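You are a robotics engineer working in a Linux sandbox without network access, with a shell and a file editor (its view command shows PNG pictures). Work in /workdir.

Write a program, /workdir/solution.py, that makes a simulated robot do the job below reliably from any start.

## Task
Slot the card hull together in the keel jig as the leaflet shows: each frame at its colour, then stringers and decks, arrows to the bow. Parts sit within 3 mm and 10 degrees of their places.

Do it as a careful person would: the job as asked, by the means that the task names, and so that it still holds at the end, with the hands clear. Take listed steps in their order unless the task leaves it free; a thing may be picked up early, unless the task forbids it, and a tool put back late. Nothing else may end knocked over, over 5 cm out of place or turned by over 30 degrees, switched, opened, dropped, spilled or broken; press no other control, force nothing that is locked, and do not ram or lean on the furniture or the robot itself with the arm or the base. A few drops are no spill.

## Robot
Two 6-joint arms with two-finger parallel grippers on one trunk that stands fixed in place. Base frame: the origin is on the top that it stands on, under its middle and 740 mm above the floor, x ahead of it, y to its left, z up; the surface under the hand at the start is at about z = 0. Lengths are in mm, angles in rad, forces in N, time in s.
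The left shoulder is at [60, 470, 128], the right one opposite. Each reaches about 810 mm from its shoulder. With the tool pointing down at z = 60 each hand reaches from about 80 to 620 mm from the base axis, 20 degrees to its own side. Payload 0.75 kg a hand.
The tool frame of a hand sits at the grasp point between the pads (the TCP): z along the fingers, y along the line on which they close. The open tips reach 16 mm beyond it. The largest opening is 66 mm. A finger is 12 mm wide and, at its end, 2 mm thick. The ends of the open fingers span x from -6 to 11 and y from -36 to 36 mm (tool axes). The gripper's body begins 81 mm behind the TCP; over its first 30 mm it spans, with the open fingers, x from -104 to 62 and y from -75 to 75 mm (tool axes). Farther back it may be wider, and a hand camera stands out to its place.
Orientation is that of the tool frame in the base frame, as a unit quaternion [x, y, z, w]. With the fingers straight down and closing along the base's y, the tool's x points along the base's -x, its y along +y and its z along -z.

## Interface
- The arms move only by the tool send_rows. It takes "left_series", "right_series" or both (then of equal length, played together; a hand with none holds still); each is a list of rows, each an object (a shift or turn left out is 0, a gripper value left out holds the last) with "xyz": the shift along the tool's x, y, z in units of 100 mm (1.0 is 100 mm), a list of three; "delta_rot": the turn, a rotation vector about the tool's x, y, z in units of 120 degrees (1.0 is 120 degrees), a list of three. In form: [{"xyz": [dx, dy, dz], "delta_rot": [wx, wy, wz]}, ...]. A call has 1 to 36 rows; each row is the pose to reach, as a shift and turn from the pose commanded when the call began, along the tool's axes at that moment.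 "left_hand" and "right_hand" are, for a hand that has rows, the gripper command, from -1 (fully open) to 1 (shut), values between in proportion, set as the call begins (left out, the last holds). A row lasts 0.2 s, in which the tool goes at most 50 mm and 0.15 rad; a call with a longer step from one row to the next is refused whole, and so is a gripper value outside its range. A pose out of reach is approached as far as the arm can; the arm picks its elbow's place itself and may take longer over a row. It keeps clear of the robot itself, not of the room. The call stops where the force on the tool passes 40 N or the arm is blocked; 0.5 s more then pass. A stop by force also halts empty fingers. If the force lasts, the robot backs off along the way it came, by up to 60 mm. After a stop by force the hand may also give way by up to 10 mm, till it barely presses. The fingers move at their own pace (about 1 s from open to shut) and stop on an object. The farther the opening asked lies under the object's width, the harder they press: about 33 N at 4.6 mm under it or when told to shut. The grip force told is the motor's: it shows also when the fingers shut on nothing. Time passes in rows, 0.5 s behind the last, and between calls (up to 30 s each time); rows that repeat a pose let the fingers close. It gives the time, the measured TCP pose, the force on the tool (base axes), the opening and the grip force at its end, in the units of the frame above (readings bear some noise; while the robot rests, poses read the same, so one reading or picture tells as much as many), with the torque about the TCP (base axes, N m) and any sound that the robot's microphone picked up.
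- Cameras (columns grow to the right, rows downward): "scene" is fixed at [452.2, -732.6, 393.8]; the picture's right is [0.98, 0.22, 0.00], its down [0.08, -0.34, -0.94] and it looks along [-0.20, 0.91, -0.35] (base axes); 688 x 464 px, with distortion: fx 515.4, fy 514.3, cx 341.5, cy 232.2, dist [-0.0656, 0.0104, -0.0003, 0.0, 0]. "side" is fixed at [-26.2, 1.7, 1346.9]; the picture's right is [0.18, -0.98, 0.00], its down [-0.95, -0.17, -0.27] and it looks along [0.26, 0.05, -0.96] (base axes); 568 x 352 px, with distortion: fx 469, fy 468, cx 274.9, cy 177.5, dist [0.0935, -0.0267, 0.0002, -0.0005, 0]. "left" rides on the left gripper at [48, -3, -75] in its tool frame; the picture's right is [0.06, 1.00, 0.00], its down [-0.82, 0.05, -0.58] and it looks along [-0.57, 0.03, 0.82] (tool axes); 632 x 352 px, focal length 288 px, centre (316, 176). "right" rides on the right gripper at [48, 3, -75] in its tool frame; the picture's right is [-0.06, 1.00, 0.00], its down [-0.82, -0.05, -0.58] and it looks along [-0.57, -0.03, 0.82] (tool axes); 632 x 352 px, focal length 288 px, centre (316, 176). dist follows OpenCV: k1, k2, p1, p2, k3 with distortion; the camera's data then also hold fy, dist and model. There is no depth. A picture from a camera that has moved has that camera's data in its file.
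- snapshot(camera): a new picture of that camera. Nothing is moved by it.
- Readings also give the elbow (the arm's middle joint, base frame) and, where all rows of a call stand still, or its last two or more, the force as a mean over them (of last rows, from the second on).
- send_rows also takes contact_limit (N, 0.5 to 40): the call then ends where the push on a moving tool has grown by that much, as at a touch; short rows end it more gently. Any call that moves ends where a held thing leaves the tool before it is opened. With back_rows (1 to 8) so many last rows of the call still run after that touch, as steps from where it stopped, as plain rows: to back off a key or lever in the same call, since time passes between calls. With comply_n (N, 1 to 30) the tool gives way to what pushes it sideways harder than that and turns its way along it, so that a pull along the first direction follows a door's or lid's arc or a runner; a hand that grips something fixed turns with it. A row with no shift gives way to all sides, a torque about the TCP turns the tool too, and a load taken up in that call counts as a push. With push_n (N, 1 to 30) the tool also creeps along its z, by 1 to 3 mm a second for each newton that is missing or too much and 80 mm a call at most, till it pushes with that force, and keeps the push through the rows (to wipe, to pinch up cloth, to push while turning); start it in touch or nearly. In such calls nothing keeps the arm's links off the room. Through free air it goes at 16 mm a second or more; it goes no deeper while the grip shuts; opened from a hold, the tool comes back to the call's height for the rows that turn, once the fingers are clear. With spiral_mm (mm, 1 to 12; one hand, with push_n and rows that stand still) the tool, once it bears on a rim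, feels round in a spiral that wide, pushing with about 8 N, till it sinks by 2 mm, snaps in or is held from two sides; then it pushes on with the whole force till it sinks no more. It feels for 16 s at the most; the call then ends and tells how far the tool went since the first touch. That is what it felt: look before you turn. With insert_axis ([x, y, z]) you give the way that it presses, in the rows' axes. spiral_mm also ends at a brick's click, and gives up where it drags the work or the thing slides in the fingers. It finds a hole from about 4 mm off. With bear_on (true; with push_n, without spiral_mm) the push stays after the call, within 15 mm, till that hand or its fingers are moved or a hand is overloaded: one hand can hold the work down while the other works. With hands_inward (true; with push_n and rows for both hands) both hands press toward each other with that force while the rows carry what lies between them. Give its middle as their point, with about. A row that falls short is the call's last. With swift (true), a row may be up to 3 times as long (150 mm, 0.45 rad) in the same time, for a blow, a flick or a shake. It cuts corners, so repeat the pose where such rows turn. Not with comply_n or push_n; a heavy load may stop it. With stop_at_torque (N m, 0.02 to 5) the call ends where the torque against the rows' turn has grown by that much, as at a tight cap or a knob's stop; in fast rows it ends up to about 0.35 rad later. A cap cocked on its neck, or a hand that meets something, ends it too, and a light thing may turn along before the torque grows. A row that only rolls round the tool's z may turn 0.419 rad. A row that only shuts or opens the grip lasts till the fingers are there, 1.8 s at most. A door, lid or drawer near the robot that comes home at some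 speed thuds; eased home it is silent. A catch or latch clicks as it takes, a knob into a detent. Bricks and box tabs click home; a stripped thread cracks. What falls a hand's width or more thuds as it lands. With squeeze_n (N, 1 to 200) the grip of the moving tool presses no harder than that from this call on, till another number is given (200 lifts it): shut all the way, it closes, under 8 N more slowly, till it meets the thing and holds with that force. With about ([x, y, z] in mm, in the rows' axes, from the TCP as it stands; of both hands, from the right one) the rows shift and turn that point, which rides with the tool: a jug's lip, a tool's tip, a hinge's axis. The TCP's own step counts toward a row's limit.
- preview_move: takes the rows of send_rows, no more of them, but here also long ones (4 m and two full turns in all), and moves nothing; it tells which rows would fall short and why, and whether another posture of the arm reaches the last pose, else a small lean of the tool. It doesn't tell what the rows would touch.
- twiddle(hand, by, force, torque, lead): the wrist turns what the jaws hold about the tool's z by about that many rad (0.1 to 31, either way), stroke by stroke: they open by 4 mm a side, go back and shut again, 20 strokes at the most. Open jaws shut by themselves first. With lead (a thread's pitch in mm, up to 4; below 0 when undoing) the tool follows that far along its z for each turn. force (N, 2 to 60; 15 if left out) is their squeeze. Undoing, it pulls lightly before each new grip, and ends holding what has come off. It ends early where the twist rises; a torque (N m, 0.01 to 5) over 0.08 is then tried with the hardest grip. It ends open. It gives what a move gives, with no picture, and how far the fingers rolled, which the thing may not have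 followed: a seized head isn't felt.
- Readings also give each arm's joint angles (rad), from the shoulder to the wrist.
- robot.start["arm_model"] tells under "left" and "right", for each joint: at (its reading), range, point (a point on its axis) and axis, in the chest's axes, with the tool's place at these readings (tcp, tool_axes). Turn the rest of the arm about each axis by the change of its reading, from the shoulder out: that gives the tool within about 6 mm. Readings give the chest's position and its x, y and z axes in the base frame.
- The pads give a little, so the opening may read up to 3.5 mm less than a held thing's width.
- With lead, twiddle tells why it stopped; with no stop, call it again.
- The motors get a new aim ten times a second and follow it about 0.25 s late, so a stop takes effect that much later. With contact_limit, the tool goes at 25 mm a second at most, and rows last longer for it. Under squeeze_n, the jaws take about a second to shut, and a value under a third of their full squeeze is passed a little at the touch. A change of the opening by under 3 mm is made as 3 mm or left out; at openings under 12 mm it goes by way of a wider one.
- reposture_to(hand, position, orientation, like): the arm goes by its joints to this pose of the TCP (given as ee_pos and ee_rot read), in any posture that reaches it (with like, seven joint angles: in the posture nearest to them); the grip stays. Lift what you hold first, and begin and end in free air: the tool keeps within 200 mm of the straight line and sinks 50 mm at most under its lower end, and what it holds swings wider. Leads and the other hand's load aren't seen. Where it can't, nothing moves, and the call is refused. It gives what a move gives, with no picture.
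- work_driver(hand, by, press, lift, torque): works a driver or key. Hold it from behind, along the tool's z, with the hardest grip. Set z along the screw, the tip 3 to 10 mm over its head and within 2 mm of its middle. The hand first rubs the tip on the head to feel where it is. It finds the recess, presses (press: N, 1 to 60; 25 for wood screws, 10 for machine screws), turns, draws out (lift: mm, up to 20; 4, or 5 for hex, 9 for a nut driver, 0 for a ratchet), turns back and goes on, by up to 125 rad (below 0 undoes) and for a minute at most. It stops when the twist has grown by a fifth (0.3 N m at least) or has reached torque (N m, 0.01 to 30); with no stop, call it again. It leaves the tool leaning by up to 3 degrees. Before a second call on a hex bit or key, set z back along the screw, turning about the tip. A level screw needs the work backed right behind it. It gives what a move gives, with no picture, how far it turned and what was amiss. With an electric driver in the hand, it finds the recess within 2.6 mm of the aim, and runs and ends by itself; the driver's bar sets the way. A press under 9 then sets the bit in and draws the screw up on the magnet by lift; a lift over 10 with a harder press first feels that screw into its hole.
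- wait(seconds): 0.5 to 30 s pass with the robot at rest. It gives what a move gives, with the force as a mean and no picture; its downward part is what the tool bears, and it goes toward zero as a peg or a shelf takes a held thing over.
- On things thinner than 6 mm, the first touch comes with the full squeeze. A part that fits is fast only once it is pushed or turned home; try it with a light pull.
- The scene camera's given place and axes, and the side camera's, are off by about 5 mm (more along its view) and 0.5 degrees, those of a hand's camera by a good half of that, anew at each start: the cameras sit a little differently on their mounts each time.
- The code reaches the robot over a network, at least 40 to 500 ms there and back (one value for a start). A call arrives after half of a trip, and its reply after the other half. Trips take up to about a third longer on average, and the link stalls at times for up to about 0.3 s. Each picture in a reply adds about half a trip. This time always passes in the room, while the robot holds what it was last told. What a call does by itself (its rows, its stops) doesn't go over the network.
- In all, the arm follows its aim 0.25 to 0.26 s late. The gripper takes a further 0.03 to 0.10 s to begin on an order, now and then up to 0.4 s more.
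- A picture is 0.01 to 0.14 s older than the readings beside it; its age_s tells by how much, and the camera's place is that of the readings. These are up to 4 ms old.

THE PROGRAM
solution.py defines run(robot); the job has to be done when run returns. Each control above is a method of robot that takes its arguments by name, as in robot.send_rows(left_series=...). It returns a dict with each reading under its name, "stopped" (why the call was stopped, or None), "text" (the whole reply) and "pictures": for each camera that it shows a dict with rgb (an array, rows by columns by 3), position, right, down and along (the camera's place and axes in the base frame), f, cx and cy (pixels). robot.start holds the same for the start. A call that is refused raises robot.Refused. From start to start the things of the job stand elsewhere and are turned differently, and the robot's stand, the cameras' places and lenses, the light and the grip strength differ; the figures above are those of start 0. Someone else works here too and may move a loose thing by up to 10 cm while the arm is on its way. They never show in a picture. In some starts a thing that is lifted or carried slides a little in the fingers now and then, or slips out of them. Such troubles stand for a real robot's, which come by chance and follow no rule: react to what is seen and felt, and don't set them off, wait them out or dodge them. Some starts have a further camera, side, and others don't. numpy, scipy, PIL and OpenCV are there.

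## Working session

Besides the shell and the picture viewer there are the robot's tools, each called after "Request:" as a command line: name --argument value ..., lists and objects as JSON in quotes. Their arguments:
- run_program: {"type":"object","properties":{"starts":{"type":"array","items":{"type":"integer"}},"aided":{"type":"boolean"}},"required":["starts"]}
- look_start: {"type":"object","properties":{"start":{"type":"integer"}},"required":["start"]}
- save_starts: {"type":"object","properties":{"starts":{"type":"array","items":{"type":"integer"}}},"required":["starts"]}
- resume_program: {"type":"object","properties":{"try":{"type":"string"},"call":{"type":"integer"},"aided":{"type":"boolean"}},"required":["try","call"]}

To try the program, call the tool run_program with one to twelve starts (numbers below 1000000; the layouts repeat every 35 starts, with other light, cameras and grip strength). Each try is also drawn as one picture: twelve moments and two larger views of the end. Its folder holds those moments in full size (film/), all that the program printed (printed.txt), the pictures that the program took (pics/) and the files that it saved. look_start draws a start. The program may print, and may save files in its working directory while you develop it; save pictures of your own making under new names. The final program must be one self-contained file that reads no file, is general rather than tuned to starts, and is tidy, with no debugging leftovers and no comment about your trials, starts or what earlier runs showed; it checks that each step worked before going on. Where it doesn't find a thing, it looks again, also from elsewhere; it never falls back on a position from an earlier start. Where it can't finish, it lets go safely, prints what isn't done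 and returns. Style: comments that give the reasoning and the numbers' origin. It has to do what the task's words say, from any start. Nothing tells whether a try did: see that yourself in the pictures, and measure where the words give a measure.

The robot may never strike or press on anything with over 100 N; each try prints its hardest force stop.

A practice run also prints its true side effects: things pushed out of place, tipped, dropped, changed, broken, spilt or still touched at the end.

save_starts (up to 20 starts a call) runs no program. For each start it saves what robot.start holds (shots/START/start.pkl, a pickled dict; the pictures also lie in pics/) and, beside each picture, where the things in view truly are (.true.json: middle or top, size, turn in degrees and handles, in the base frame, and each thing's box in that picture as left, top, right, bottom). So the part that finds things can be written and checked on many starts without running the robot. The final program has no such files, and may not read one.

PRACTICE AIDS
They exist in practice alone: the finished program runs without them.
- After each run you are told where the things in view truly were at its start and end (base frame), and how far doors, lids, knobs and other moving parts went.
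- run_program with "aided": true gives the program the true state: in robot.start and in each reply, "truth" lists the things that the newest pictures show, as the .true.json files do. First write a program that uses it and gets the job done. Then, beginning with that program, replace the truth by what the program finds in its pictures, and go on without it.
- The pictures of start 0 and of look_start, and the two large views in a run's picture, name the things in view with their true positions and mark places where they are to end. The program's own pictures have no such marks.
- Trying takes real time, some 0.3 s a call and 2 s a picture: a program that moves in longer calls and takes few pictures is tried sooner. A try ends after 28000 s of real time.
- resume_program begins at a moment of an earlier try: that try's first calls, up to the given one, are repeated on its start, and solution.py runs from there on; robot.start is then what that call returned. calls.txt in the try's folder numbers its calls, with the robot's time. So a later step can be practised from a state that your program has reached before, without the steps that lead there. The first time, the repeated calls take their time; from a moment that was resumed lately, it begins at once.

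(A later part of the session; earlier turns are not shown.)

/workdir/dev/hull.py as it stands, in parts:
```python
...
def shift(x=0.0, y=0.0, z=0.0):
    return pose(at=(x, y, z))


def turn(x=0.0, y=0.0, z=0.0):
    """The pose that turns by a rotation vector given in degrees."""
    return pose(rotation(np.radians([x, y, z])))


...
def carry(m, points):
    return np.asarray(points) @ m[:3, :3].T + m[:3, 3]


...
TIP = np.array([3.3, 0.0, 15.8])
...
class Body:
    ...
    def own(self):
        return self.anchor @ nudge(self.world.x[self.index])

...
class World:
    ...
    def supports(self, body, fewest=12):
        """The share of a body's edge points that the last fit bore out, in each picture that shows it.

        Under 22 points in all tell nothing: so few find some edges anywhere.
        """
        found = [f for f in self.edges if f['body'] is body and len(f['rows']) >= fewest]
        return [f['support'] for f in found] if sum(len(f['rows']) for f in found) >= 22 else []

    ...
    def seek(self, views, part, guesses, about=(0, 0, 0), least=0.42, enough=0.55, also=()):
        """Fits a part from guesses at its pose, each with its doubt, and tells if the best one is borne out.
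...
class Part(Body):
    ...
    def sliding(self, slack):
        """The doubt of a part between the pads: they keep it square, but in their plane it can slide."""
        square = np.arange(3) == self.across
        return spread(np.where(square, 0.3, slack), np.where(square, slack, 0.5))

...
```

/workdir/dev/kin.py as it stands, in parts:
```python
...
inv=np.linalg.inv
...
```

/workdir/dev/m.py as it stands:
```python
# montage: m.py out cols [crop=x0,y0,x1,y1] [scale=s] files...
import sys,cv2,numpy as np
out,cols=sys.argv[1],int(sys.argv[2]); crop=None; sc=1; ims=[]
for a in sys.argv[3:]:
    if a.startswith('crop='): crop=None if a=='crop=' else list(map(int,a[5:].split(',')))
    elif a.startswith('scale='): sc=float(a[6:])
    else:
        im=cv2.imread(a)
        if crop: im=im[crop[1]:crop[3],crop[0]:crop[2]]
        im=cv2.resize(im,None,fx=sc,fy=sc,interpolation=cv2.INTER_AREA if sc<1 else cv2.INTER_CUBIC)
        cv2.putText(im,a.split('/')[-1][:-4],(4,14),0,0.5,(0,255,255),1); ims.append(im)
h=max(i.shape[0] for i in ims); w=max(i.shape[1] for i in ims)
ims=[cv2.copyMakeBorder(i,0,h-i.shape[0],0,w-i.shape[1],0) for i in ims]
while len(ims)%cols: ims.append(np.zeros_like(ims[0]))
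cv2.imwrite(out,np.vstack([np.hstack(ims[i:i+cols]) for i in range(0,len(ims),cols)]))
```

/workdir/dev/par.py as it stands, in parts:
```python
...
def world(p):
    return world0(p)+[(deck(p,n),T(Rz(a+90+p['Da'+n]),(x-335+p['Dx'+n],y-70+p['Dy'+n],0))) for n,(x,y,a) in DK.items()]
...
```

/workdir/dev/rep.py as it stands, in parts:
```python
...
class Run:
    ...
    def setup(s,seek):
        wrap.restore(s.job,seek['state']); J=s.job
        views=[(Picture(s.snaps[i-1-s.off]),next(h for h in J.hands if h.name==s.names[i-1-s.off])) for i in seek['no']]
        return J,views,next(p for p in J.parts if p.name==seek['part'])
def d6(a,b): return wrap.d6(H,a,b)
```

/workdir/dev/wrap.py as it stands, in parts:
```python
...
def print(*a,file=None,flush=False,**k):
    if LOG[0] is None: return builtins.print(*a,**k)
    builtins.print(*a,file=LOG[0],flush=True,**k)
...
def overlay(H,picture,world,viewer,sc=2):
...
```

```bash
cd /workdir && cp dev/hull_019.py solution.py; n=$(grep -n "FIT_IN.*stern" runs/020_start1212/log.txt | head -1 | cut -d: -f1); sed -n "$n,+75p" runs/020_start1212/log.txt | grep -v "^      see\|spot" | cut -c1-230
```

```text
FIT_IN [c540] stern deck
LOCATE [c540] stern deck
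INSPECT [c540] stern deck
   828.7 c542 l 40 to [-111.   343.4  150. ] miss [-0.3 -1.4 -0.4  0.2  0.1 -0.1] open 65.9 grip 0.1 F [12. -5.  4.]
      ->  at [-178.1  415.7    0. ] -121.4
      arrow [[0.84, -0.01]]
   836.7 c544 r 32 to [-114.5 -282.8  213.5] miss [-0.9  0.8  0.7 -0.  -0.4 -0.2] open 65.9 grip 0.0 F [8. 9. 2.]
PICK [c544] left stern deck  grasp [ 0.  10.   8.5] z [-0.0, -0.34, -0.94]
   844.3 c545 l 31 to [-162.3  406.1  123.7] miss [ 0.  -0.8 -0.2 -0.3  0.1  0.4] open 65.9 grip 0.0 F [12. -0. -1.]
      arrow [[0.71, -0.02]]
   847.1 c547 l  8 to [-162.2  406.    47.2] miss [ 0.4  1.1  0.8 -0.2 -0.1  0.2] open 42.2 grip 0.1 F [ 1. -0.  8.]
      arrow [[0.81, -0.02]]
   849.0 c549 l  5 to [-162.1  406.    22.2] miss [ 0.7  0.1 -0.   0.1  0.   0. ] open 42.2 grip 0.1 F [2. 2. 8.]
   851.2 c551 l  6 to [-161.3  405.5   21.5] miss [-0.  -0.1  0.5  0.  -0.1 -0.1] open 23.3 grip 13.1 F [-3.  2.  0.]
   853.0 c552 l  5 to [-161.4  405.4   47. ] miss [ 0.5 -1.1  0.2 -0.2  0.1  0.1] open 23.3 grip 13.5 F [  2.   1. -12.]
   855.3 c553 l  8 to [-160.9  404.3  133.7] miss [-0.7 -1.6 -1.2 -0.3 -0.   0. ] open 23.3 grip 13.3 F [  3.   1. -10.]
   !! send_rows stopped in row 23 (left hand): the held thing left the tool; the commanded pose is now the measured one
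TROUBLE the left arm stopped: stopped in row 23 (left hand): the held thing left the tool; the commanded pose is now the measured one
   861.3 c554 l 26 to [-118.1 -135.1  131.5] miss [ -3.3  53.5   0.6   0.1   0.  -11.8] open 0.0 grip 14.2 F [-4.  8. -3.]
RECOVER [c554] stern deck
   864.0 c556 l  6 to [-121.4  -81.6  132.2] miss [ 0.4  0.3  0.1  0.1 -0.1  0. ] open 12.9 grip 0.1 F [-6.  9. -1.]
FIT_IN [c556] stern deck
LOCATE [c556] stern deck
INSPECT [c556] stern deck
   869.3 c557 l 22 to [-123.   230.2  215.2] miss [-1.2 -1.5 -1.4  0.1  0.2  0.2] open 65.9 grip 0.1 F [  9. -10.   4.]
   871.4 c558 r  7 to [-121.7 -141.2  250.5] miss [ 1.9  1.3 -6.3 -0.1  0.1 -0.2] open 65.9 grip 0.0 F [ -9. -18. -10.]
      SEEK FAILED stern deck
   876.2 c560 r 11 to [-120.  -365.2  214.6] miss [-2.4  3.5 -0.9 -0.4  0.2  0.1] open 65.9 grip 0.1 F [9. 8. 5.]
   878.5 c561 l  8 to [-170.   115.9  307.9] miss [ 1.5  0.2 -0.4 -0.1  0.1 -0. ] open 65.9 grip 0.1 F [ -5.  11. -11.]
      ->  at [-30.7  21.6  25.3] -42.4
      arrow [[None, -0.01]]
   882.8 c563 l  9 to [-58.1  54.2 162.8] miss [-2.2 -0.9  0.4 -0.2 -0.2 -0.1] open 65.9 grip 0.1 F [-12.  15.  -6.]
```

```bash
cd /workdir && n=$(grep -n "FIT_IN.*stern" runs/020_start707/log.txt | head -1 | cut -d: -f1); sed -n "$n,\$p" runs/020_start707/log.txt | grep -v "^      see\|spot\|arrow" | cut -c1-200 | head -150
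```

```text
FIT_IN [c620] stern deck
LOCATE [c620] stern deck
INSPECT [c620] stern deck
   898.2 c621 l 13 to [-136.   373.3  136.4] miss [-0.7 -0.5  1.1 -0.3  0.1 -0.1] open 65.9 grip 0.0 F [ 9. -4.  6.]
      ->  at [-166.7  348.     0.2] 47.1
   910.4 c623 r 33 to [   4.  -230.5  143.3] miss [-1.   0.  -0.2 -0.2 -0.2 -0.1] open 65.9 grip 0.1 F [-12.  -6.  -3.]
PICK [c623] left stern deck  grasp [ 0.  10.   8.5] z [0.0, 0.0, -1.0]
   914.8 c624 l 18 to [-171.6  352.6  125.8] miss [-1.1  0.4  0.3 -0.2 -0.3 -0.2] open 65.9 grip 0.0 F [11. -1.  5.]
   917.4 c626 l  8 to [-171.8  352.5   49.6] miss [-0.1  0.7  0.2  0.1  0.3  0.1] open 42.0 grip 0.1 F [1. 2. 8.]
   919.3 c628 l  5 to [-171.9  352.4   24.6] miss [-0.3  0.   0.4  0.2 -0.1 -0.2] open 42.0 grip 0.0 F [2. 1. 8.]
   921.4 c630 l  6 to [-172.1  353.1   25.2] miss [-0.3  0.1 -0.6  0.1  0.1 -0.1] open 23.2 grip 12.6 F [ 4. -3.  1.]
   923.0 c631 l  5 to [-172.4  353.2   49.5] miss [ 0.3  0.3  0.4  0.1 -0.   0.2] open 23.2 grip 12.9 F [  0.  -1. -12.]
   925.3 c632 l  8 to [-172.1  353.5  135.8] miss [-0.2  1.   0.5  0.1 -0.3 -0.2] open 23.7 grip 14.0 F [ 2. -2. -9.]
   929.9 c633 l 20 to [ -0.  -22.7 134.9] miss [-0.8  0.  -3.6  0.2  0.2  0.1] open 23.7 grip 13.9 F [-18.  22.  -8.]
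   930.8 c634 r  1 to [   4.  -230.5  143.3] miss [ 0.  -0.   1.2  0.  -0.3  0. ] open 65.9 grip 0.0 F [14.  8. -0.]
SET_DOWN [c634] left stern deck  grasp [  3.3 -30.1  37.8] z [0.0, 0.0, 1.0]
   933.4 c635 l  7 to [ -0.  -22.7  69.9] miss [-0.1 -0.2 -2.2  0.3  0.  -0.2] open 23.7 grip 14.4 F [ 5. -6.  7.]
      ->  at [  1.8 -33.   46.5] 0.4
TROUBLE the left arm does not reach
RECOVER [c637] stern deck
   945.4 c638 l  8 to [  1.3 -21.6 152.4] miss [-0.4 -0.4 -3.1  0.2  0.2  0.1] open 23.2 grip 12.8 F [-9. 11. -4.]
FIT_IN [c638] stern deck
TROUBLE the left arm finds no way
RECOVER [c638] stern deck
PUT_BACK [c638] stern deck
   951.1 c639 r 24 to [-242.   105.7  127.4] miss [ 1.7 -1.6  1.1 -0.1  0.2 -0.2] open 65.9 grip 0.1 F [ -2. -21.  -3.]
   955.8 c640 l 20 to [-168.2  349.2  133.4] miss [ 1.4 -1.  -0.2 -0.2 -0.1 -0.1] open 23.2 grip 13.2 F [12. -7.  1.]
SET_DOWN [c640] left stern deck  grasp [-164.6  350.3   16.1] z [-0.0, -0.0, 1.0]
   958.8 c641 l  9 to [-168.2  349.2   46.7] miss [10.9  6.8  6.7  1.1 -2.  -1.4] open 24.4 grip 13.4 F [ 9.  8. 32.]
      SEEK FAILED stern deck
TROUBLE the cameras do not make out the stern deck in the hand
   961.9 c644 l  6 to [-168.2  349.3   43.7] miss [11.4  6.4  6.4  1.2 -2.1 -1.6] open 24.4 grip 13.3 F [10.  8. 34.]
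   !! send_rows stopped in row 11 (left hand): the held thing left the tool; the commanded pose is now the measured one
TROUBLE the left arm stopped: stopped in row 11 (left hand): the held thing left the tool; the commanded pose is now the measured one
   965.4 c645 l  9 to [-168.2  349.2   22.2] miss [-0.9 -1.3 -2.5  0.1  0.1  0.4] open 0.0 grip 16.4 F [-2. -0. -2.]
RECOVER [c645] stern deck
   968.4 c647 l  6 to [-169.1  347.9   19.7] miss [-0.9 -1.5 -0.2 -0.2  0.2  0.4] open 12.7 grip 0.0 F [-6.  1.  8.]
   971.0 c648 l 10 to [-170.   346.4  133. ] miss [-1.1 -1.8 -1.1 -0.   0.5  0.4] open 13.0 grip 0.0 F [  1.   1. -10.]
   972.4 c649 r  2 to [-240.5  105.9  133.9] miss [-0.6 -0.4 10.7  0.6  0.4  0. ] open 65.9 grip 0.1 F [-1. -0. -9.]
FIT_IN [c649] stern deck
LOCATE [c649] stern deck
INSPECT [c649] stern deck
   976.5 c650 l 17 to [-136.6  372.2  132.6] miss [-0.5 -1.9 -1.1 -0.3  0.1 -0.1] open 65.7 grip 0.1 F [ 2. -3. -3.]
      ->  at [-182.5  362.6    0.4] 20.5
PICK [c651] left stern deck  grasp [ 0.  10.   8.5] z [-0.24, 0.24, -0.94]
   987.1 c652 l 21 to [-178.5  368.5  123.8] miss [ 1.2 -2.1 -1.   0.  -0.1 -0. ] open 65.7 grip 0.0 F [-8.  1. -4.]
   989.6 c654 l  8 to [-178.5  368.6   47.2] miss [ 0.1 -0.8 -1.3 -0.1  0.2 -0.1] open 41.7 grip 0.1 F [ 1. -1.  8.]
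   991.5 c656 l  5 to [-178.4  368.3   22.2] miss [ 0.1  0.4 -0.1 -0.2  0.2 -0.3] open 41.7 grip 0.0 F [ 2. -2.  8.]
   993.6 c658 l  6 to [-178.1  369.2   22.5] miss [ 0.   0.7 -0.8  0.   0.2  0. ] open 28.6 grip 12.5 F [-3.  1.  1.]
   995.2 c659 l  5 to [-178.   369.9   46.7] miss [ 0.6 -0.7 -0.9  0.1  0.3  0.3] open 28.6 grip 12.7 F [  1.   2. -11.]
   !! send_rows stopped in row 5 (left hand): the held thing left the tool; the commanded pose is now the measured one
TROUBLE the left arm stopped: stopped in row 5 (left hand): the held thing left the tool; the commanded pose is now the measured one
   997.5 c660 l  8 to [-177.4  369.2  133.6] miss [ -0.2  -1.7 -31.2  -0.1   0.2   0.2] open 0.0 grip 22.6 F [3. 0. 0.]
RECOVER [c660] stern deck
  1000.2 c662 l  6 to [-177.6  367.6  102.4] miss [ 0.  -0.4 -0.  -0.  -0.   0. ] open 13.0 grip 0.1 F [-4. -0. -1.]
  1001.7 c663 l  4 to [-177.6  367.1  133.6] miss [-0.5 -0.  -1.3  0.1  0.4  0. ] open 13.0 grip 0.0 F [  2.   1. -10.]
FIT_IN [c663] stern deck
LOCATE [c663] stern deck
INSPECT [c663] stern deck
  1006.5 c664 l 20 to [-151.   387.2  216.4] miss [-0.3 -1.7 -0.1 -0.3 -0.1  0.2] open 65.9 grip 0.1 F [ 2. -2. -9.]
      ->  at [-180.8  354.     0.4] -14.6
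  1017.0 c666 r 18 to [   4.  -198.9  136.6] miss [ 0.6  0.3 -4.5 -0.5  0.3 -0.3] open 65.9 grip 0.0 F [-13.  -6.  -2.]
PICK [c666] left stern deck  grasp [ 0.  10.   8.5] z [-0.17, 0.0, -0.98]
  1026.9 c668 l 22 to [-172.7  362.4  125.1] miss [-0.9 -0.7 -1.8 -0.3  0.2 -0.1] open 65.9 grip 0.0 F [ 2. -0.  7.]
  1029.4 c670 l  8 to [-172.7  362.    48.5] miss [-0.2 -0.  -0.   0.1 -0.1  0.1] open 42.0 grip 0.0 F [ 1. -2.  9.]
  1031.3 c672 l  5 to [-172.5  361.9   23.6] miss [ 0.4  0.1 -0.8 -0.  -0.   0.2] open 42.0 grip 0.1 F [2. 2. 7.]
  1033.4 c674 l  6 to [-172.   362.2   22.9] miss [-0.2  0.1 -0.2  0.1  0.1 -0.2] open 17.4 grip 12.8 F [ 3. -1.  0.]
  1035.0 c675 l  5 to [-172.2  362.3   47.7] miss [ 0.2 -0.2  0.3  0.   0.1 -0.1] open 17.4 grip 12.4 F [ -1.  -2. -12.]
  1037.3 c676 l  8 to [-172.   362.1  134.9] miss [-0.7  0.9 -0.3 -0.1  0.1 -0.1] open 17.4 grip 12.6 F [  0.  -2. -11.]
  1047.1 c678 l 30 to [ -6.4 -40.1 132.7] miss [-1.1  0.2 -0.3  0.2  0.3  0.1] open 17.4 grip 12.8 F [-12.  18.  -5.]
  1048.0 c679 r  1 to [   4.  -198.9  136.6] miss [ 1.6 -0.3 -2.8 -0.5  0.3 -0.3] open 65.9 grip 0.2 F [16.  9.  0.]
SET_DOWN [c679] left stern deck  grasp [ -3.3 -30.1  37.8] z [0.0, 0.0, 1.0]
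  1050.2 c680 l  7 to [ -6.4 -40.1  67.7] miss [-0.1 -0.5 -0.2  0.2  0.1 -0.1] open 17.4 grip 12.1 F [ 3. -5.  5.]
      ->  at [ -0.3 -30.1  44.2] -179.8
  1052.5 c683 l  2 to [ -6.1 -40.1  64.5] miss [-1.4 -0.7 -0.4 -0.2 -0.1 -0.2] open 17.4 grip 12.9 F [ 16. -22.  -0.]
  1055.5 c684 l  7 to [ -6.1 -40.1  43. ] miss [-0.9 -0.6  1.4 -0.2  0.  -0. ] open 17.4 grip 13.0 F [ 0. -2.  8.]
LET_GO [c684] left stern deck
  1057.4 c685 l  6 to [ -7.  -40.6  44.3] miss [ 0.   0.3 -1.6  0.2  0.   0.1] open 30.2 grip 0.0 F [ 3. -4. -1.]
  1058.8 c686 l  3 to [ -7.  -40.3  57.7] miss [-0.5  0.2 -0.  -0.1  0.2  0.3] open 30.2 grip 0.0 F [ -1.   3. -10.]
  1060.8 c687 l  7 to [ -7.5 -40.1 134.9] miss [-0.7 -0.2  1.5 -0.1 -0.   0.4] open 30.2 grip 0.1 F [-2.  3. -9.]
FIT_IN [c689] stern deck
LOCATE [c689] stern deck
INSPECT [c689] stern deck
  1064.5 c690 r 11 to [-125.2 -368.4  214.4] miss [ 1.2  0.8 -0.4 -0.4  0.3  0.4] open 65.9 grip 0.1 F [8. 9. 4.]
  1070.2 c691 l 24 to [-25.4   1.  158. ] miss [-0.6 -1.4 -1.6  0.1 -0.1 -0.3] open 65.9 grip 0.0 F [ 20. -25.   7.]
      ->  at [  0.5 -30.1  21.6] 179.9
  1077.2 c693 l 12 to [-114.3   64.6  186.7] miss [-0.9 -0.4  2.1 -0.1 -0.4 -0.5] open 65.9 grip 0.2 F [ 10. -11.   3.]
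PICK [c693] right stern deck  grasp [ 0.  10.   8.5] z [0.0, -0.34, -0.94]
  1081.4 c694 r 18 to [  0.5 -42.4 126. ] miss [ 0.4 -1.3 -2.3 -0.3  0.2 -0.3] open 65.9 grip 0.1 F [-16. -22.  -5.]
  1083.8 c696 r  6 to [  0.4 -42.1  70.6] miss [ 0.6 -0.7 -2.6 -0.5  0.3 -0.2] open 42.0 grip 0.2 F [4. 3. 6.]
  1085.6 c698 r  4 to [  0.3 -41.9  45.6] miss [-0.4 -0.9 -1.7 -0.4  0.3 -0. ] open 41.9 grip 0.1 F [4. 5. 7.]
  1088.0 c700 r  2 to [  0.5 -42.1  45.9] miss [-0.5  0.4 -1.4  0.   0.2  0. ] open 42.0 grip 0.1 F [15. 20. -3.]
  1089.8 c701 r  6 to [  0.  -41.6  44.5] miss [-0.7 -0.2  1.4  0.   0.1  0.1] open 23.0 grip 14.0 F [-4. -4. -0.]
  1091.9 c702 r  5 to [ -0.7 -41.9  70.9] miss [-0.3 -0.4 -1.5 -0.2  0.1  0.1] open 23.0 grip 13.9 F [-2. -2. -9.]
  1093.7 c703 r  6 to [ -1.  -42.3 136. ] miss [ 0.2 -0.8 -0.6 -0.3 -0.1  0.1] open 23.0 grip 14.0 F [-4. -5. -8.]
  1101.6 c704 r 33 to [-118.2 -141.7  133.1] miss [-0.5 -0.4 -3.2 -0.3  0.6  0.1] open 23.0 grip 13.6 F [10. 23.  1.]
  1102.5 c705 l  1 to [-114.3   64.6  186.7] miss [ 0.2  0.9 -0.9 -0.1 -0.1 -0.1] open 65.9 grip 0.0 F [-8. 10. -3.]
      ->  off [-0.2 -2.3 40.7 -0.4  1.3  0.4]
SET_IN [c707] right stern deck
  1105.6 c708 r  6 to [-118.2 -140.1  103.3] miss [ 0.5  0.5 -2.2  0.1  0.2 -0.2] open 23.0 grip 13.4 F [2. 3. 6.]
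      ->  off [ 0.6  0.9 10.6  0.1  0.4 -0.2]
  1107.9 c711 r  4 to [-118.  -140.1   91.3] miss [ 0.3  0.1 -1.5  0.2  0.1  0. ] open 23.0 grip 13.4 F [-4. -8.  4.]
  1108.9 c712 r  2 to [-118.  -140.1   88.3] miss [0.3 0.1 1.4 0.2 0.1 0. ] open 23.0 grip 13.9 F [0. 1. 9.]
      ->  off [ 0.3 -0.1 -0.6 -0.3  0.2  0. ]
LET_GO [c714] right stern deck keel
  1111.4 c715 r  6 to [-117.3 -140.1   89.6] miss [-0.6  0.6 -1.3 -0.   0.2  0. ] open 36.0 grip 0.1 F [-3. -3. -1.]
  1112.8 c716 r  3 to [-118.  -139.5  103.3] miss [ 0.2  0.7 -1.7 -0.1  0.2 -0. ] open 36.0 grip 0.1 F [ 1.  7. -6.]
  1114.3 c717 r  4 to [-117.8 -138.8  136. ] miss [ 0.3  0.5 -1.   0.1  0.1  0.3] open 36.0 grip 0.2 F [-1. -1. -9.]
REVIEW [c719] 
  1118.7 c720 l 11 to [-210.4  133.4  151.2] miss [ 1.2  0.7 -0.3  0.1 -0.1  0.3] open 65.9 grip 0.1 F [ 2. -0.  5.]
  1124.0 c721 r 22 to [-209.  -181.6  151.7] miss [-0.3 -0.   0.5  0.5  0.7 -0.2] open 65.9 grip 0.1 F [ 1. 15.  2.]
      ->  off [-0.7  0.2  0.9 -0.8 -0.8 -1. ]
      ->  off [ 0.6  0.2 -0.2 -0.1 -0.4 -0.4]
      ->  off [-0.3  1.1 -0.3  0.4 -0.   0.3]
      ->  off [ 0.2  0.3 -0.1  0.3  0.1  0.4]
FINISH [c723]
  1128.2 c724 l  7 to [-127.   226.9  215.7] miss [ 0.1 -2.4 -1.3 -0.2 -0.1  0.1] open 65.9 grip 0.0 F [-9.  6. -8.]
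  1130.8 c725 r 10 to [-125.1 -368.4  214.4] miss [0.7 0.9 0.1 0.  0.  0. ] open 65.9 grip 0.0 F [-9. -6. -7.]
END keel [270.2  75.9  44.4] off [-0.3  0.5 -0.2 -0.  -0.  -0.1]
END red frame [271.3 221.4  42. ] off [ 1.1  0.4  1.  -0.1 -1.6  1.2]
END orange frame [271.2 178.5  41.1] off [ 0.4  0.   0.   1.   0.2 -0.6]
END yellow frame [271.1 136.8  41.1] off [ 0.5 -0.1 -0.1  0.1  0.4  0.8]
END green frame [270.5  94.9  41.8] off [ 0.4  0.1  0.4  0.2 -0.6 -0. ]
END teal frame [270.2  52.8  41.4] off [ 0.1  0.  -0.1  0.3 -0.1 -0.1]
END blue frame [270.1  11.   41.4] off [ 0.2  0.1 -0.2  0.1 -0.3  0.1]
END purple frame [269.9 -31.1  41.5] off [ 0.1 -0.1 -0.2 -0.   0.   0.1]
END pink frame [270.  -73.1  41.7] off [ 0.1 -0.1 -0.1 -0.2  0.6  0.1]
END black frame [ 269.6 -115.    41.8] off [ 0.2 -0.  -0.2 -0.2 -0.1 -0.1]
END far stringer [292.3  32.5  58.3] off [ 0.2  0.6 -0.3  0.1 -0.4  0. ]
END near stringer [248.   32.1  58.2] off [-0.1  0.1 -0.3  0.2  0.7  0.1]
END bow deck [269.5 232.5  76.8] off [-1.3  0.3  1.4 -0.9 -0.6 -1.1]
END fore deck [271.1 116.2  75.6] off [ 0.8  0.2 -0.2 -0.1 -0.5 -0.5]
END middle deck [269.9  12.1  75.7] off [-0.1  1.2 -0.4  0.5 -0.   0.2]
END stern deck [269.8 -82.7  76.3] off [ 0.2  0.3 -0.1  0.3  0.1  0.4]
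```

```bash
cd /workdir && n=$(grep -n "SET_DOWN \[c634" runs/020_start707/log.txt | head -1 | cut -d: -f1); sed -n "$((n-16)),+42p" runs/020_start707/log.txt | cut -c1-260; ls runs/020_start707/ov | tail -45 | tr '\n' ' '; ls runs/020_start1212/ck | sort -n | tail -22 | tr '\n' ' '
```

```text
      arrow [[0.82, -0.02]]
   910.4 c623 r 33 to [   4.  -230.5  143.3] miss [-1.   0.  -0.2 -0.2 -0.2 -0.1] open 65.9 grip 0.1 F [-12.  -6.  -3.]
PICK [c623] left stern deck  grasp [ 0.  10.   8.5] z [0.0, 0.0, -1.0]
   914.8 c624 l 18 to [-171.6  352.6  125.8] miss [-1.1  0.4  0.3 -0.2 -0.3 -0.2] open 65.9 grip 0.0 F [11. -1.  5.]
      see 261l 0.74/434 0.1s (0.6 0.1) | stern 0.82/124 by [-0.1 -0.   0.2 -0.3 -0.   0.2] at [-166.8  347.9    0.3] 47.2
      arrow [[0.76, -0.02]]
   917.4 c626 l  8 to [-171.8  352.5   49.6] miss [-0.1  0.7  0.2  0.1  0.3  0.1] open 42.0 grip 0.1 F [1. 2. 8.]
      see 262l 0.79/34 0.0s (0.1 0.1) | stern 0.82/165 by [-0.1  0.  -0.   0.  -0.1 -0. ] at [-166.9  347.9    0.3] 47.2
      arrow [[0.75, -0.01]]
   919.3 c628 l  5 to [-171.9  352.4   24.6] miss [-0.3  0.   0.4  0.2 -0.1 -0.2] open 42.0 grip 0.0 F [2. 1. 8.]
      see 263l 0.73/6 0.0s (0.2 0.0)
   921.4 c630 l  6 to [-172.1  353.1   25.2] miss [-0.3  0.1 -0.6  0.1  0.1 -0.1] open 23.2 grip 12.6 F [ 4. -3.  1.]
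   923.0 c631 l  5 to [-172.4  353.2   49.5] miss [ 0.3  0.3  0.4  0.1 -0.   0.2] open 23.2 grip 12.9 F [  0.  -1. -12.]
   925.3 c632 l  8 to [-172.1  353.5  135.8] miss [-0.2  1.   0.5  0.1 -0.3 -0.2] open 23.7 grip 14.0 F [ 2. -2. -9.]
   929.9 c633 l 20 to [ -0.  -22.7 134.9] miss [-0.8  0.  -3.6  0.2  0.2  0.1] open 23.7 grip 13.9 F [-18.  22.  -8.]
   930.8 c634 r  1 to [   4.  -230.5  143.3] miss [ 0.  -0.   1.2  0.  -0.3  0. ] open 65.9 grip 0.0 F [14.  8. -0.]
SET_DOWN [c634] left stern deck  grasp [  3.3 -30.1  37.8] z [0.0, 0.0, 1.0]
   933.4 c635 l  7 to [ -0.  -22.7  69.9] miss [-0.1 -0.2 -2.2  0.3  0.  -0.2] open 23.7 grip 14.4 F [ 5. -6.  7.]
      see 264r 265l FAILED 0.72/579 0.33/253 2.5s (0.0 0.0) (0.0 0.0) | hull [-0.2  0.4 -0.1  0.1] | stern 0.36/69 0.27/180 by [-0. -0.  0.  0.  0. -0.] at [  0.8 -28.8  42.8] -0.1
      see 264r 265l 0.71/600 0.35/236 2.6s (1.0 0.1) (0.7 0.1) | hull [-0.2  0.3 -0.1  0.1] | stern 0.46/64 0.27/177 by [-0.1  1.6  0.5 -2.8  0.1 -0.7] at [  0.9 -27.4  42.7] -0.8
      see 264r 265l 0.70/647 0.49/198 2.4s (1.0 0.1) (0.8 0.1) | hull [-0.1  0.3 -0.1  0.1] | stern 0.37/48 0.42/187 by [  1.1  -7.8  -4.  -20.1  -0.5   0.4] at [  2.2 -36.9  38.2] 0.3
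      see 264r 265l 0.71/657 0.59/149 1.4s (1.0 0.1) (0.8 0.1) | hull [-0.1  0.3 -0.1  0.1] | stern 0.52/40 0.44/204 by [  0.6  -4.    4.4 -24.5  -1.6   0.5] at [  1.8 -33.   46.5] 0.4
      ->  at [  1.8 -33.   46.5] 0.4
TROUBLE the left arm does not reach
RECOVER [c637] stern deck
   945.4 c638 l  8 to [  1.3 -21.6 152.4] miss [-0.4 -0.4 -3.1  0.2  0.2  0.1] open 23.2 grip 12.8 F [-9. 11. -4.]
FIT_IN [c638] stern deck
TROUBLE the left arm finds no way
RECOVER [c638] stern deck
PUT_BACK [c638] stern deck
   951.1 c639 r 24 to [-242.   105.7  127.4] miss [ 1.7 -1.6  1.1 -0.1  0.2 -0.2] open 65.9 grip 0.1 F [ -2. -21.  -3.]
   955.8 c640 l 20 to [-168.2  349.2  133.4] miss [ 1.4 -1.  -0.2 -0.2 -0.1 -0.1] open 23.2 grip 13.2 F [12. -7.  1.]
SET_DOWN [c640] left stern deck  grasp [-164.6  350.3   16.1] z [-0.0, -0.0, 1.0]
   958.8 c641 l  9 to [-168.2  349.2   46.7] miss [10.9  6.8  6.7  1.1 -2.  -1.4] open 24.4 grip 13.4 F [ 9.  8. 32.]
      see 266r 267l 0.71/147 0.2s (2.9 0.2) (3.1 0.1) | hull [-0.2  0.4 -0.1 -0.1] | stern 0.23/59 0.12/203 by [-0.2  0.6 -2.5 -0.2  0.1 -0.1] at [-157.8  355.2   26.3] 45.8
      see 266r 267l 0.70/153 0.2s (2.8 0.2) (1.5 0.2) | hull [-0.2  0.4 -0.1 -0.1] | stern 0.11/52 0.17/199 by [ 0.   2.5  5.   2.3  0.2 -0.2] at [-156.5  357.    37. ] 45.7
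      see 266r 267l 0.70/154 0.2s (2.9 0.2) (0.8 0.1) | hull [-0.2  0.4 -0.1 -0.1] | stern 0.11/52 0.17/198 by [ 0.   2.4  5.1  2.1  0.1 -0.1] at [-156.4  356.7   36.5] 45.7
      see 266r 267l 0.70/153 0.2s (2.9 0.2) (0.7 0.1) | hull [-0.2  0.4 -0.1 -0.1] | stern 0.08/53 0.17/198 by [ 0.   2.7  5.   2.1  0.2 -0.1] at [-156.7  356.9   36.3] 45.8
      SEEK FAILED stern deck
TROUBLE the cameras do not make out the stern deck in the hand
   961.9 c644 l  6 to [-168.2  349.3   43.7] miss [11.4  6.4  6.4  1.2 -2.1 -1.6] open 24.4 grip 13.3 F [10.  8. 34.]
   !! send_rows stopped in row 11 (left hand): the held thing left the tool; the commanded pose is now the measured one
TROUBLE the left arm stopped: stopped in row 11 (left hand): the held thing left the tool; the commanded pose is now the measured one
249_right.jpg 250_left.jpg 251_right.jpg 252_left.jpg 253_right.jpg 254_left.jpg 255_right.jpg 256_left.jpg 257_right.jpg 258_left.jpg 259_right.jpg 260_left.jpg 261_left.jpg 262_left.jpg 263_left.jpg 264_right.jpg 265_left.jpg 266_right.jpg 267_left.jpg 268_left.jpg 269_left.jpg 270_left.jpg 271_left.jpg 272_left.jpg 273_left.jpg 274_left.jpg 275_left.jpg 276_right.jpg 277_left.jpg 278_right.jpg 279_left.jpg 280_left.jpg 281_right.jpg 282_right.jpg 283_right.jpg 284_left.jpg 285_right.jpg 286_left.jpg 287_right.jpg 288_left.jpg 289_right.jpg 290_left.jpg 291_right.jpg 292_left.jpg 293_right.jpg 262.pkl 276.pkl 289.pkl 311.pkl 328.pkl 341.pkl 358.pkl 371.pkl 386.pkl 405.pkl 446.pkl 464.pkl 476.pkl 492.pkl 511.pkl 528.pkl 540.pkl 554.pkl 556.pkl 606.pkl 653.pkl 678.pkl 
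```

```bash
cd /workdir && python3 dev/m.py v/a.png 2 scale=.6 runs/020_start707/ov/26[3-7]_*.jpg runs/020_start707/ov/273_left.jpg
```

```text
(no output)
```

View /workdir/v/a.png

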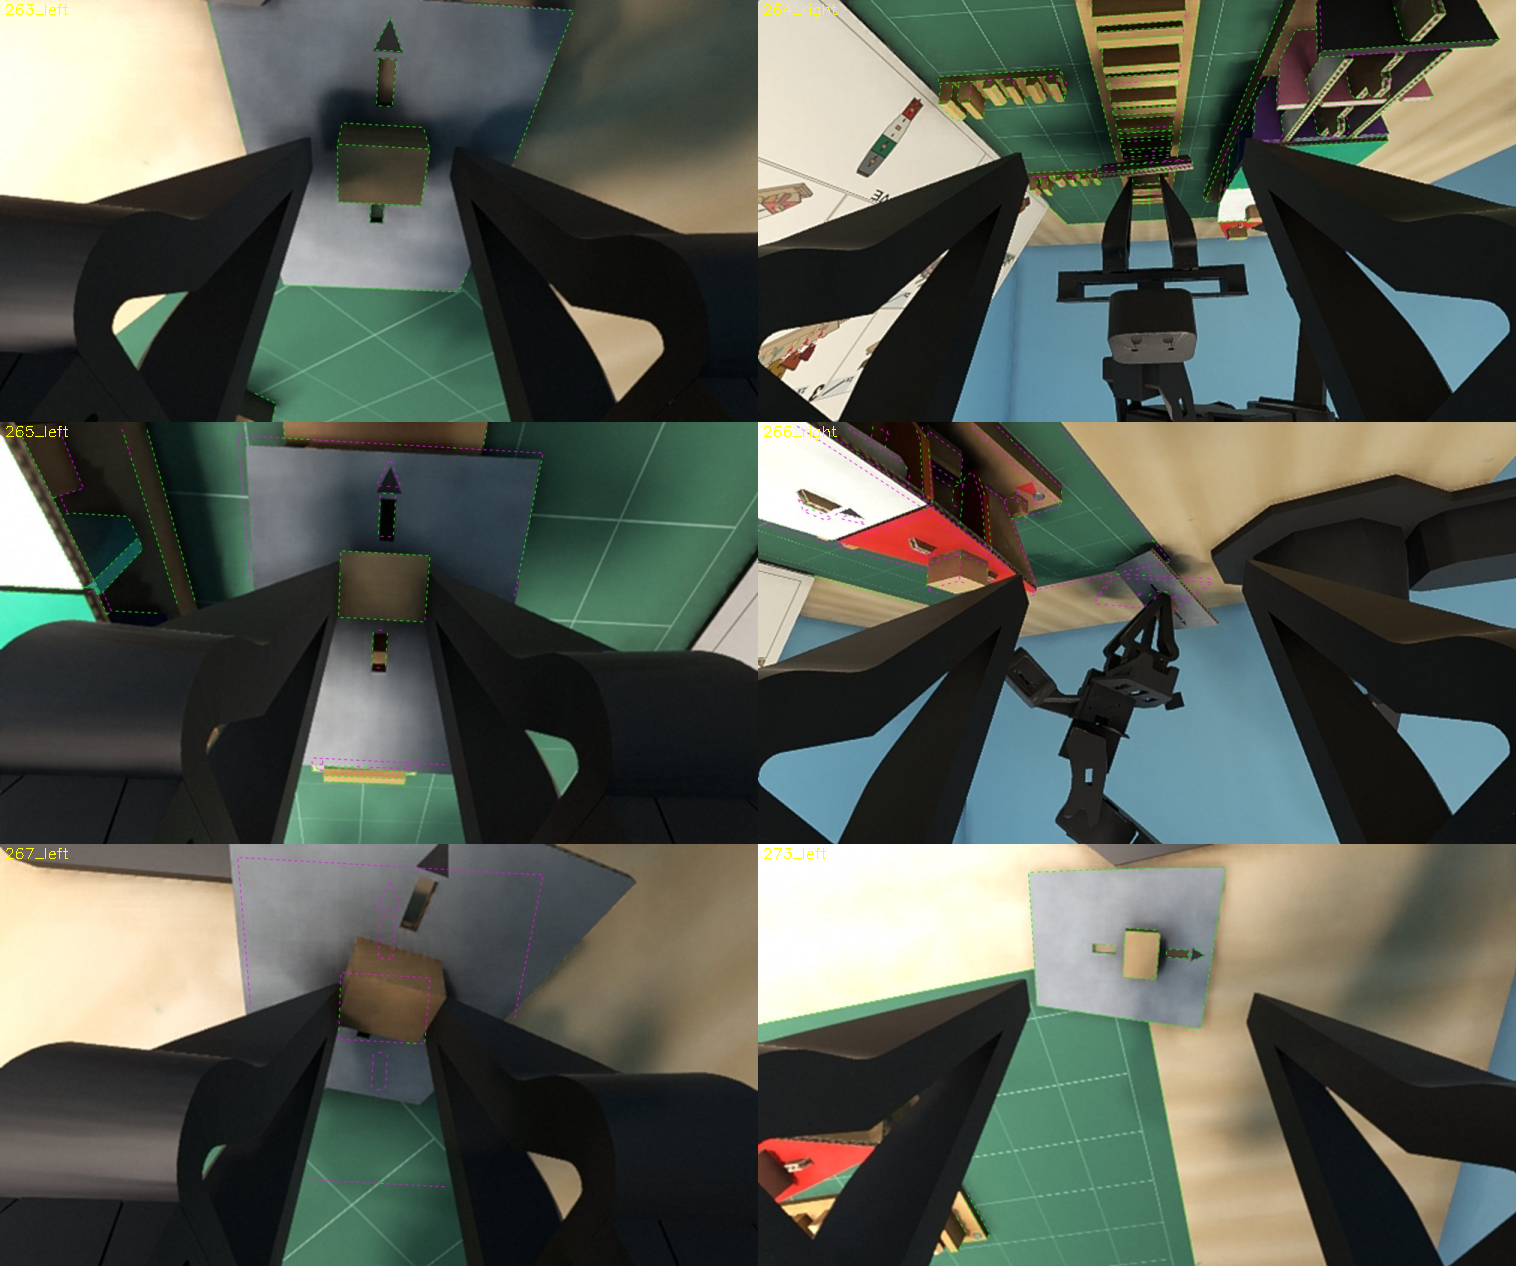

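```bash
cd /workdir && cat dev/rep.py; cat dev/t15.py; cat dev/kin.py | head -60
```

```text
# replay helpers
import sys; sys.path.insert(0,'/workdir/dev')
import hull as H, wrap, pickle, numpy as np, cv2, os
from hull import *
from kin import load
class Run:
    def __init__(s,folder):
        s.folder=folder; s.L=L=load(folder); s.start=L[0][2]
        if s.start['time']>0.5: s.start=pickle.load(open(folder+'/first.pkl','rb'))
        s.snaps=[r['pictures'][k['camera']] for n,k,r in L if n=='snapshot']; s.names=[k['camera'] for n,k,r in L if n=='snapshot']
        s.seeks=[r for n,k,r in L if n=='note' and k=='seek']
        s.off=0
        if L[0][2]['time']>0.5 and s.seeks:
            k=0
            for n,kk,r in L:
                if n=='snapshot': k+=1
                if n=='note' and kk=='seek': s.off=max(r['no'])-k; break
        class R: start=s.start
        s.job=Job(R)
    def setup(s,seek):
        wrap.restore(s.job,seek['state']); J=s.job
        views=[(Picture(s.snaps[i-1-s.off]),next(h for h in J.hands if h.name==s.names[i-1-s.off])) for i in seek['no']]
        return J,views,next(p for p in J.parts if p.name==seek['part'])
def d6(a,b): return wrap.d6(H,a,b)
# replay the stringer's watches in the clear: support by lengthwise guess
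from rep import *
import hull
np.set_printoptions(suppress=True,linewidth=220,precision=1)
cv2.setNumThreads(1)
for f in sys.argv[1:]:
    R=Run('../runs/'+f); print(f); n=0
    for s in R.seeks:
        if 'stringer' not in s['part'] or len(s['no'])<2: continue
        J,views,p=R.setup(s)
        if not p.hand or d6(J.seat(p),p.place)[2]<15: continue
        n+=1
        if n>4: break
        out=[]
        for by in (-16,-12,-8,-4,0,4,8,12,16):
            J,views,p=R.setup(s); g=s['guesses'][0][0]
            ok=J.world.seek(views,p,[(g@shift(y=by),p.sliding(3))],*s['a'],also=[J.keel],least=0)
            out.append(f"{(inv(g)@p.own())[1,3]:5.1f}:"+'/'.join(f'{v:.2f}'[1:] for v in J.world.supports(p)))
        print(s['no'][0],s['part'][:4],' '.join(out),flush=True)
import numpy as np, pickle
from scipy.spatial.transform import Rotation as Rot
DOWN = np.array([[-1.,0,0],[0,1,0],[0,0,-1]])
def Rz(d): return Rot.from_euler('z', d, degrees=True).as_matrix()
def Ry(d): return Rot.from_euler('y', d, degrees=True).as_matrix()
def Rx(d): return Rot.from_euler('x', d, degrees=True).as_matrix()
def rv(w): return Rot.from_rotvec(w).as_matrix()
def lg(R): return Rot.from_matrix(R).as_rotvec()
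def T(R=np.eye(3), p=(0,0,0)):
    M=np.eye(4); M[:3,:3]=R; M[:3,3]=p; return M
inv=np.linalg.inv
J6=[0,1,3,4,5,6]
class Kin:
    def __init__(s, start, name):
        m=start['arm_model'][name]
        s.q0=np.array(m['at'])[J6]; s.rng=np.array(m['range'])[J6]
        c=np.array([0,0,128.])
        s.pt=np.array(m['point'])[J6]+c; s.ax=np.array(m['axis'])[J6]; s.ax/=np.linalg.norm(s.ax,axis=1)[:,None]
        s.T0=T(Rot.from_matrix(np.array(m['tool_axes']).T).as_matrix(), np.array(m['tcp'])+c)
    def fk(s,q,jac=False):
        M=np.eye(4); A=[];P=[]
        for i in range(6):
            A.append(M[:3,:3]@s.ax[i]); P.append(M[:3,:3]@s.pt[i]+M[:3,3])
            R=rv(s.ax[i]*(q[i]-s.q0[i])); M=M@T(R,s.pt[i]-R@s.pt[i])
        M=M@s.T0
        if not jac: return M
        A=np.array(A);P=np.array(P)
        return M, np.vstack([np.cross(A,M[:3,3]-P).T, A.T])
    def ik(s,G,q):
        q=np.array(q,float)
        for _ in range(60):
            M,J=s.fk(q,True); e=np.r_[G[:3,3]-M[:3,3], lg(G[:3,:3]@M[:3,:3].T)]
            if np.abs(e[:3]).max()<1e-3 and np.abs(e[3:]).max()<1e-5:
                return q if np.all(q>s.rng[:,0]) and np.all(q<s.rng[:,1]) else None
            d=np.linalg.solve(J,e); q+=d*min(1,0.3/np.abs(d).max())
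        return None
def read_T(r,name): return T(Rot.from_quat(r[name+'_ee_rot']).as_matrix(), r[name+'_ee_pos'])
def read_q(r,name): return np.array(r[name+'_joint angles'])[J6]

class Log:
    """Robot wrapper that records every call."""
    def __init__(s, robot):
        s._r=robot; s.start=robot.start; s.Refused=robot.Refused; s.f=open('log.pkl','wb'); s.put('start',{},robot.start)
    def put(s,n,k,r): pickle.dump((n,k,r),s.f); s.f.flush()
    def note(s,n,v): s.put('note',n,v)
    def __getattr__(s,n):
        def f(**k):
            try: r=getattr(s._r,n)(**k)
            except s._r.Refused as e:
                s.put(n,k,{'refused':str(e)}); raise
            s.put(n,k,r); return r
        return f
def load(d):
    out=[]
    with open(d+'/log.pkl','rb') as f:
        while True:
            try: out.append(pickle.load(f))
            except EOFError: return out

class Arm:
```

```bash
cd /workdir/dev && cat > t16.py <<'E'
# replay a watch from tilted guesses
from rep import *
np.set_printoptions(suppress=True,linewidth=220,precision=1)
R=Run('../runs/'+sys.argv[1]); no=int(sys.argv[2])
s=[s for s in R.seeks if no in s['no']][0]
for tilt in (-30,-20,-10,0,10,20,30):
  for slack in (4,):
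    J,views,p=R.setup(s); g=s['guesses'][0][0]; about=carry(inv(g),TIP)
    gg=g@shift(*about)@turn(x=tilt)@shift(*-about)
    ok=J.world.seek(views,p,[(gg,p.sliding(slack))],about,also=[J.keel],least=0)
    print(tilt,ok,d6(np.eye(4),inv(g)@p.own()),np.round(J.world.supports(p),2).tolist(),np.round(J.world.supports(J.world.bench),2).tolist(),flush=True)
    cv2.imwrite(f'../v/t_{tilt+30:02}.png',np.hstack([wrap.overlay(H,pp,J.world,v) for pp,v in views]))
E
python3 t16.py 020_start707 265; cd ..; python3 dev/m.py v/a.png 1 scale=.7 v/t_30.png v/t_50.png
```

```text
-30 True [  0.8  -5.1   5.3 -28.5  -2.4   0.5] [0.71, 0.65] [0.71, 0.61]
-20 True [  0.6  -5.5   6.1 -25.9  -1.4   0.4] [0.54, 0.53] [0.71, 0.6]
-10 True [  0.6  -6.    6.1 -23.6  -0.6   0.6] [0.55, 0.42] [0.7, 0.62]
0 True [-0.1  1.9  0.8 -2.4  0.  -0.5] [0.45, 0.26] [0.71, 0.35]
10 False [-0. -0.  0.  0.  0. -0.] [0.41, 0.28] [0.72, 0.33]
20 False [-0. -0.  0.  0.  0. -0.] [0.32, 0.33] [0.7, 0.29]
30 False [-0. -0.  0.  0.  0. -0.] [0.3, 0.35] [0.71, 0.29]
```

View /workdir/v/a.png

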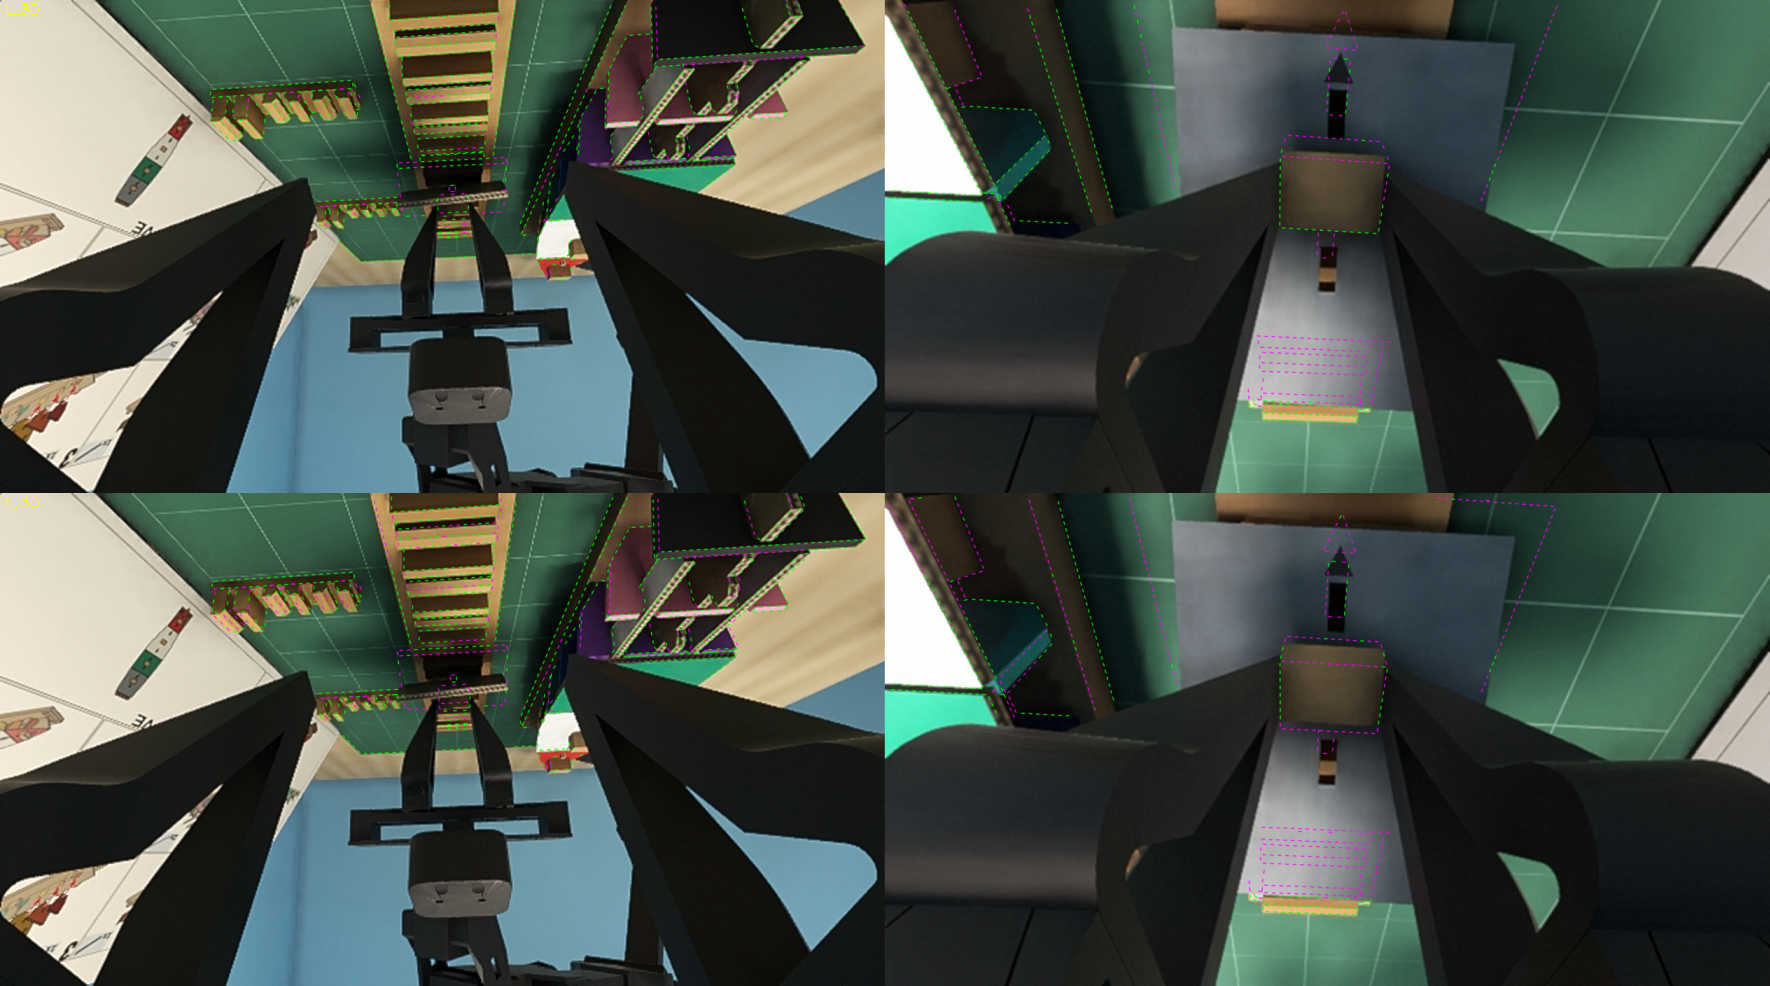

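```bash
cd /workdir && ls -d runs/*_start7 runs/*_start22 runs/*_start42 runs/*_start57 2>/dev/null; cat dev/st.py; for f in runs/01[3-8]_start7; do n=$(grep -n "FIT_IN.*stern" $f/log.txt | head -1 | cut -d: -f1); sed -n "$n,+40p" $f/log.txt | grep -v "spot\|arrow" | cut -c1-220; done
```

```text
runs/013_start7
runs/015_start22
runs/016_start22
runs/017_start22
import sys,re,os,numpy as np
for f in sys.argv[1:]:
    p=f+'/log.txt' if os.path.exists(f+'/log.txt') else f+'/printed.txt'
    held=None; n={}; out=[]; part=None; sup=[]
    for l in open(p):
        if l.startswith('PICK'): held=1; part=' '.join(l.split()[3:5])
        if l.startswith('LET_GO'): held=None
        if l.startswith('SET_IN'): held=2
        m=re.search(r'see (\d+)[lr] \d+[lr].*by \[(.*?)\]',l)
        if m and held:
            v=np.array(m[2].split(),float)
            if held==2: n[part]=n.get(part,0)+.5
            if abs(v[:3]).max()>2.2 or abs(v[3:]).max()>3: out.append(f'{part}@{m[1]}{"*" if held==1 else ""} {v.tolist()}')
    print(f,{k:int(v) for k,v in n.items() if v>1})
    for o in out: print('     ',o)grep: runs/013_start7/log.txt: No such file or directory
sed: -e expression #1, char 1: unknown command: ','
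```

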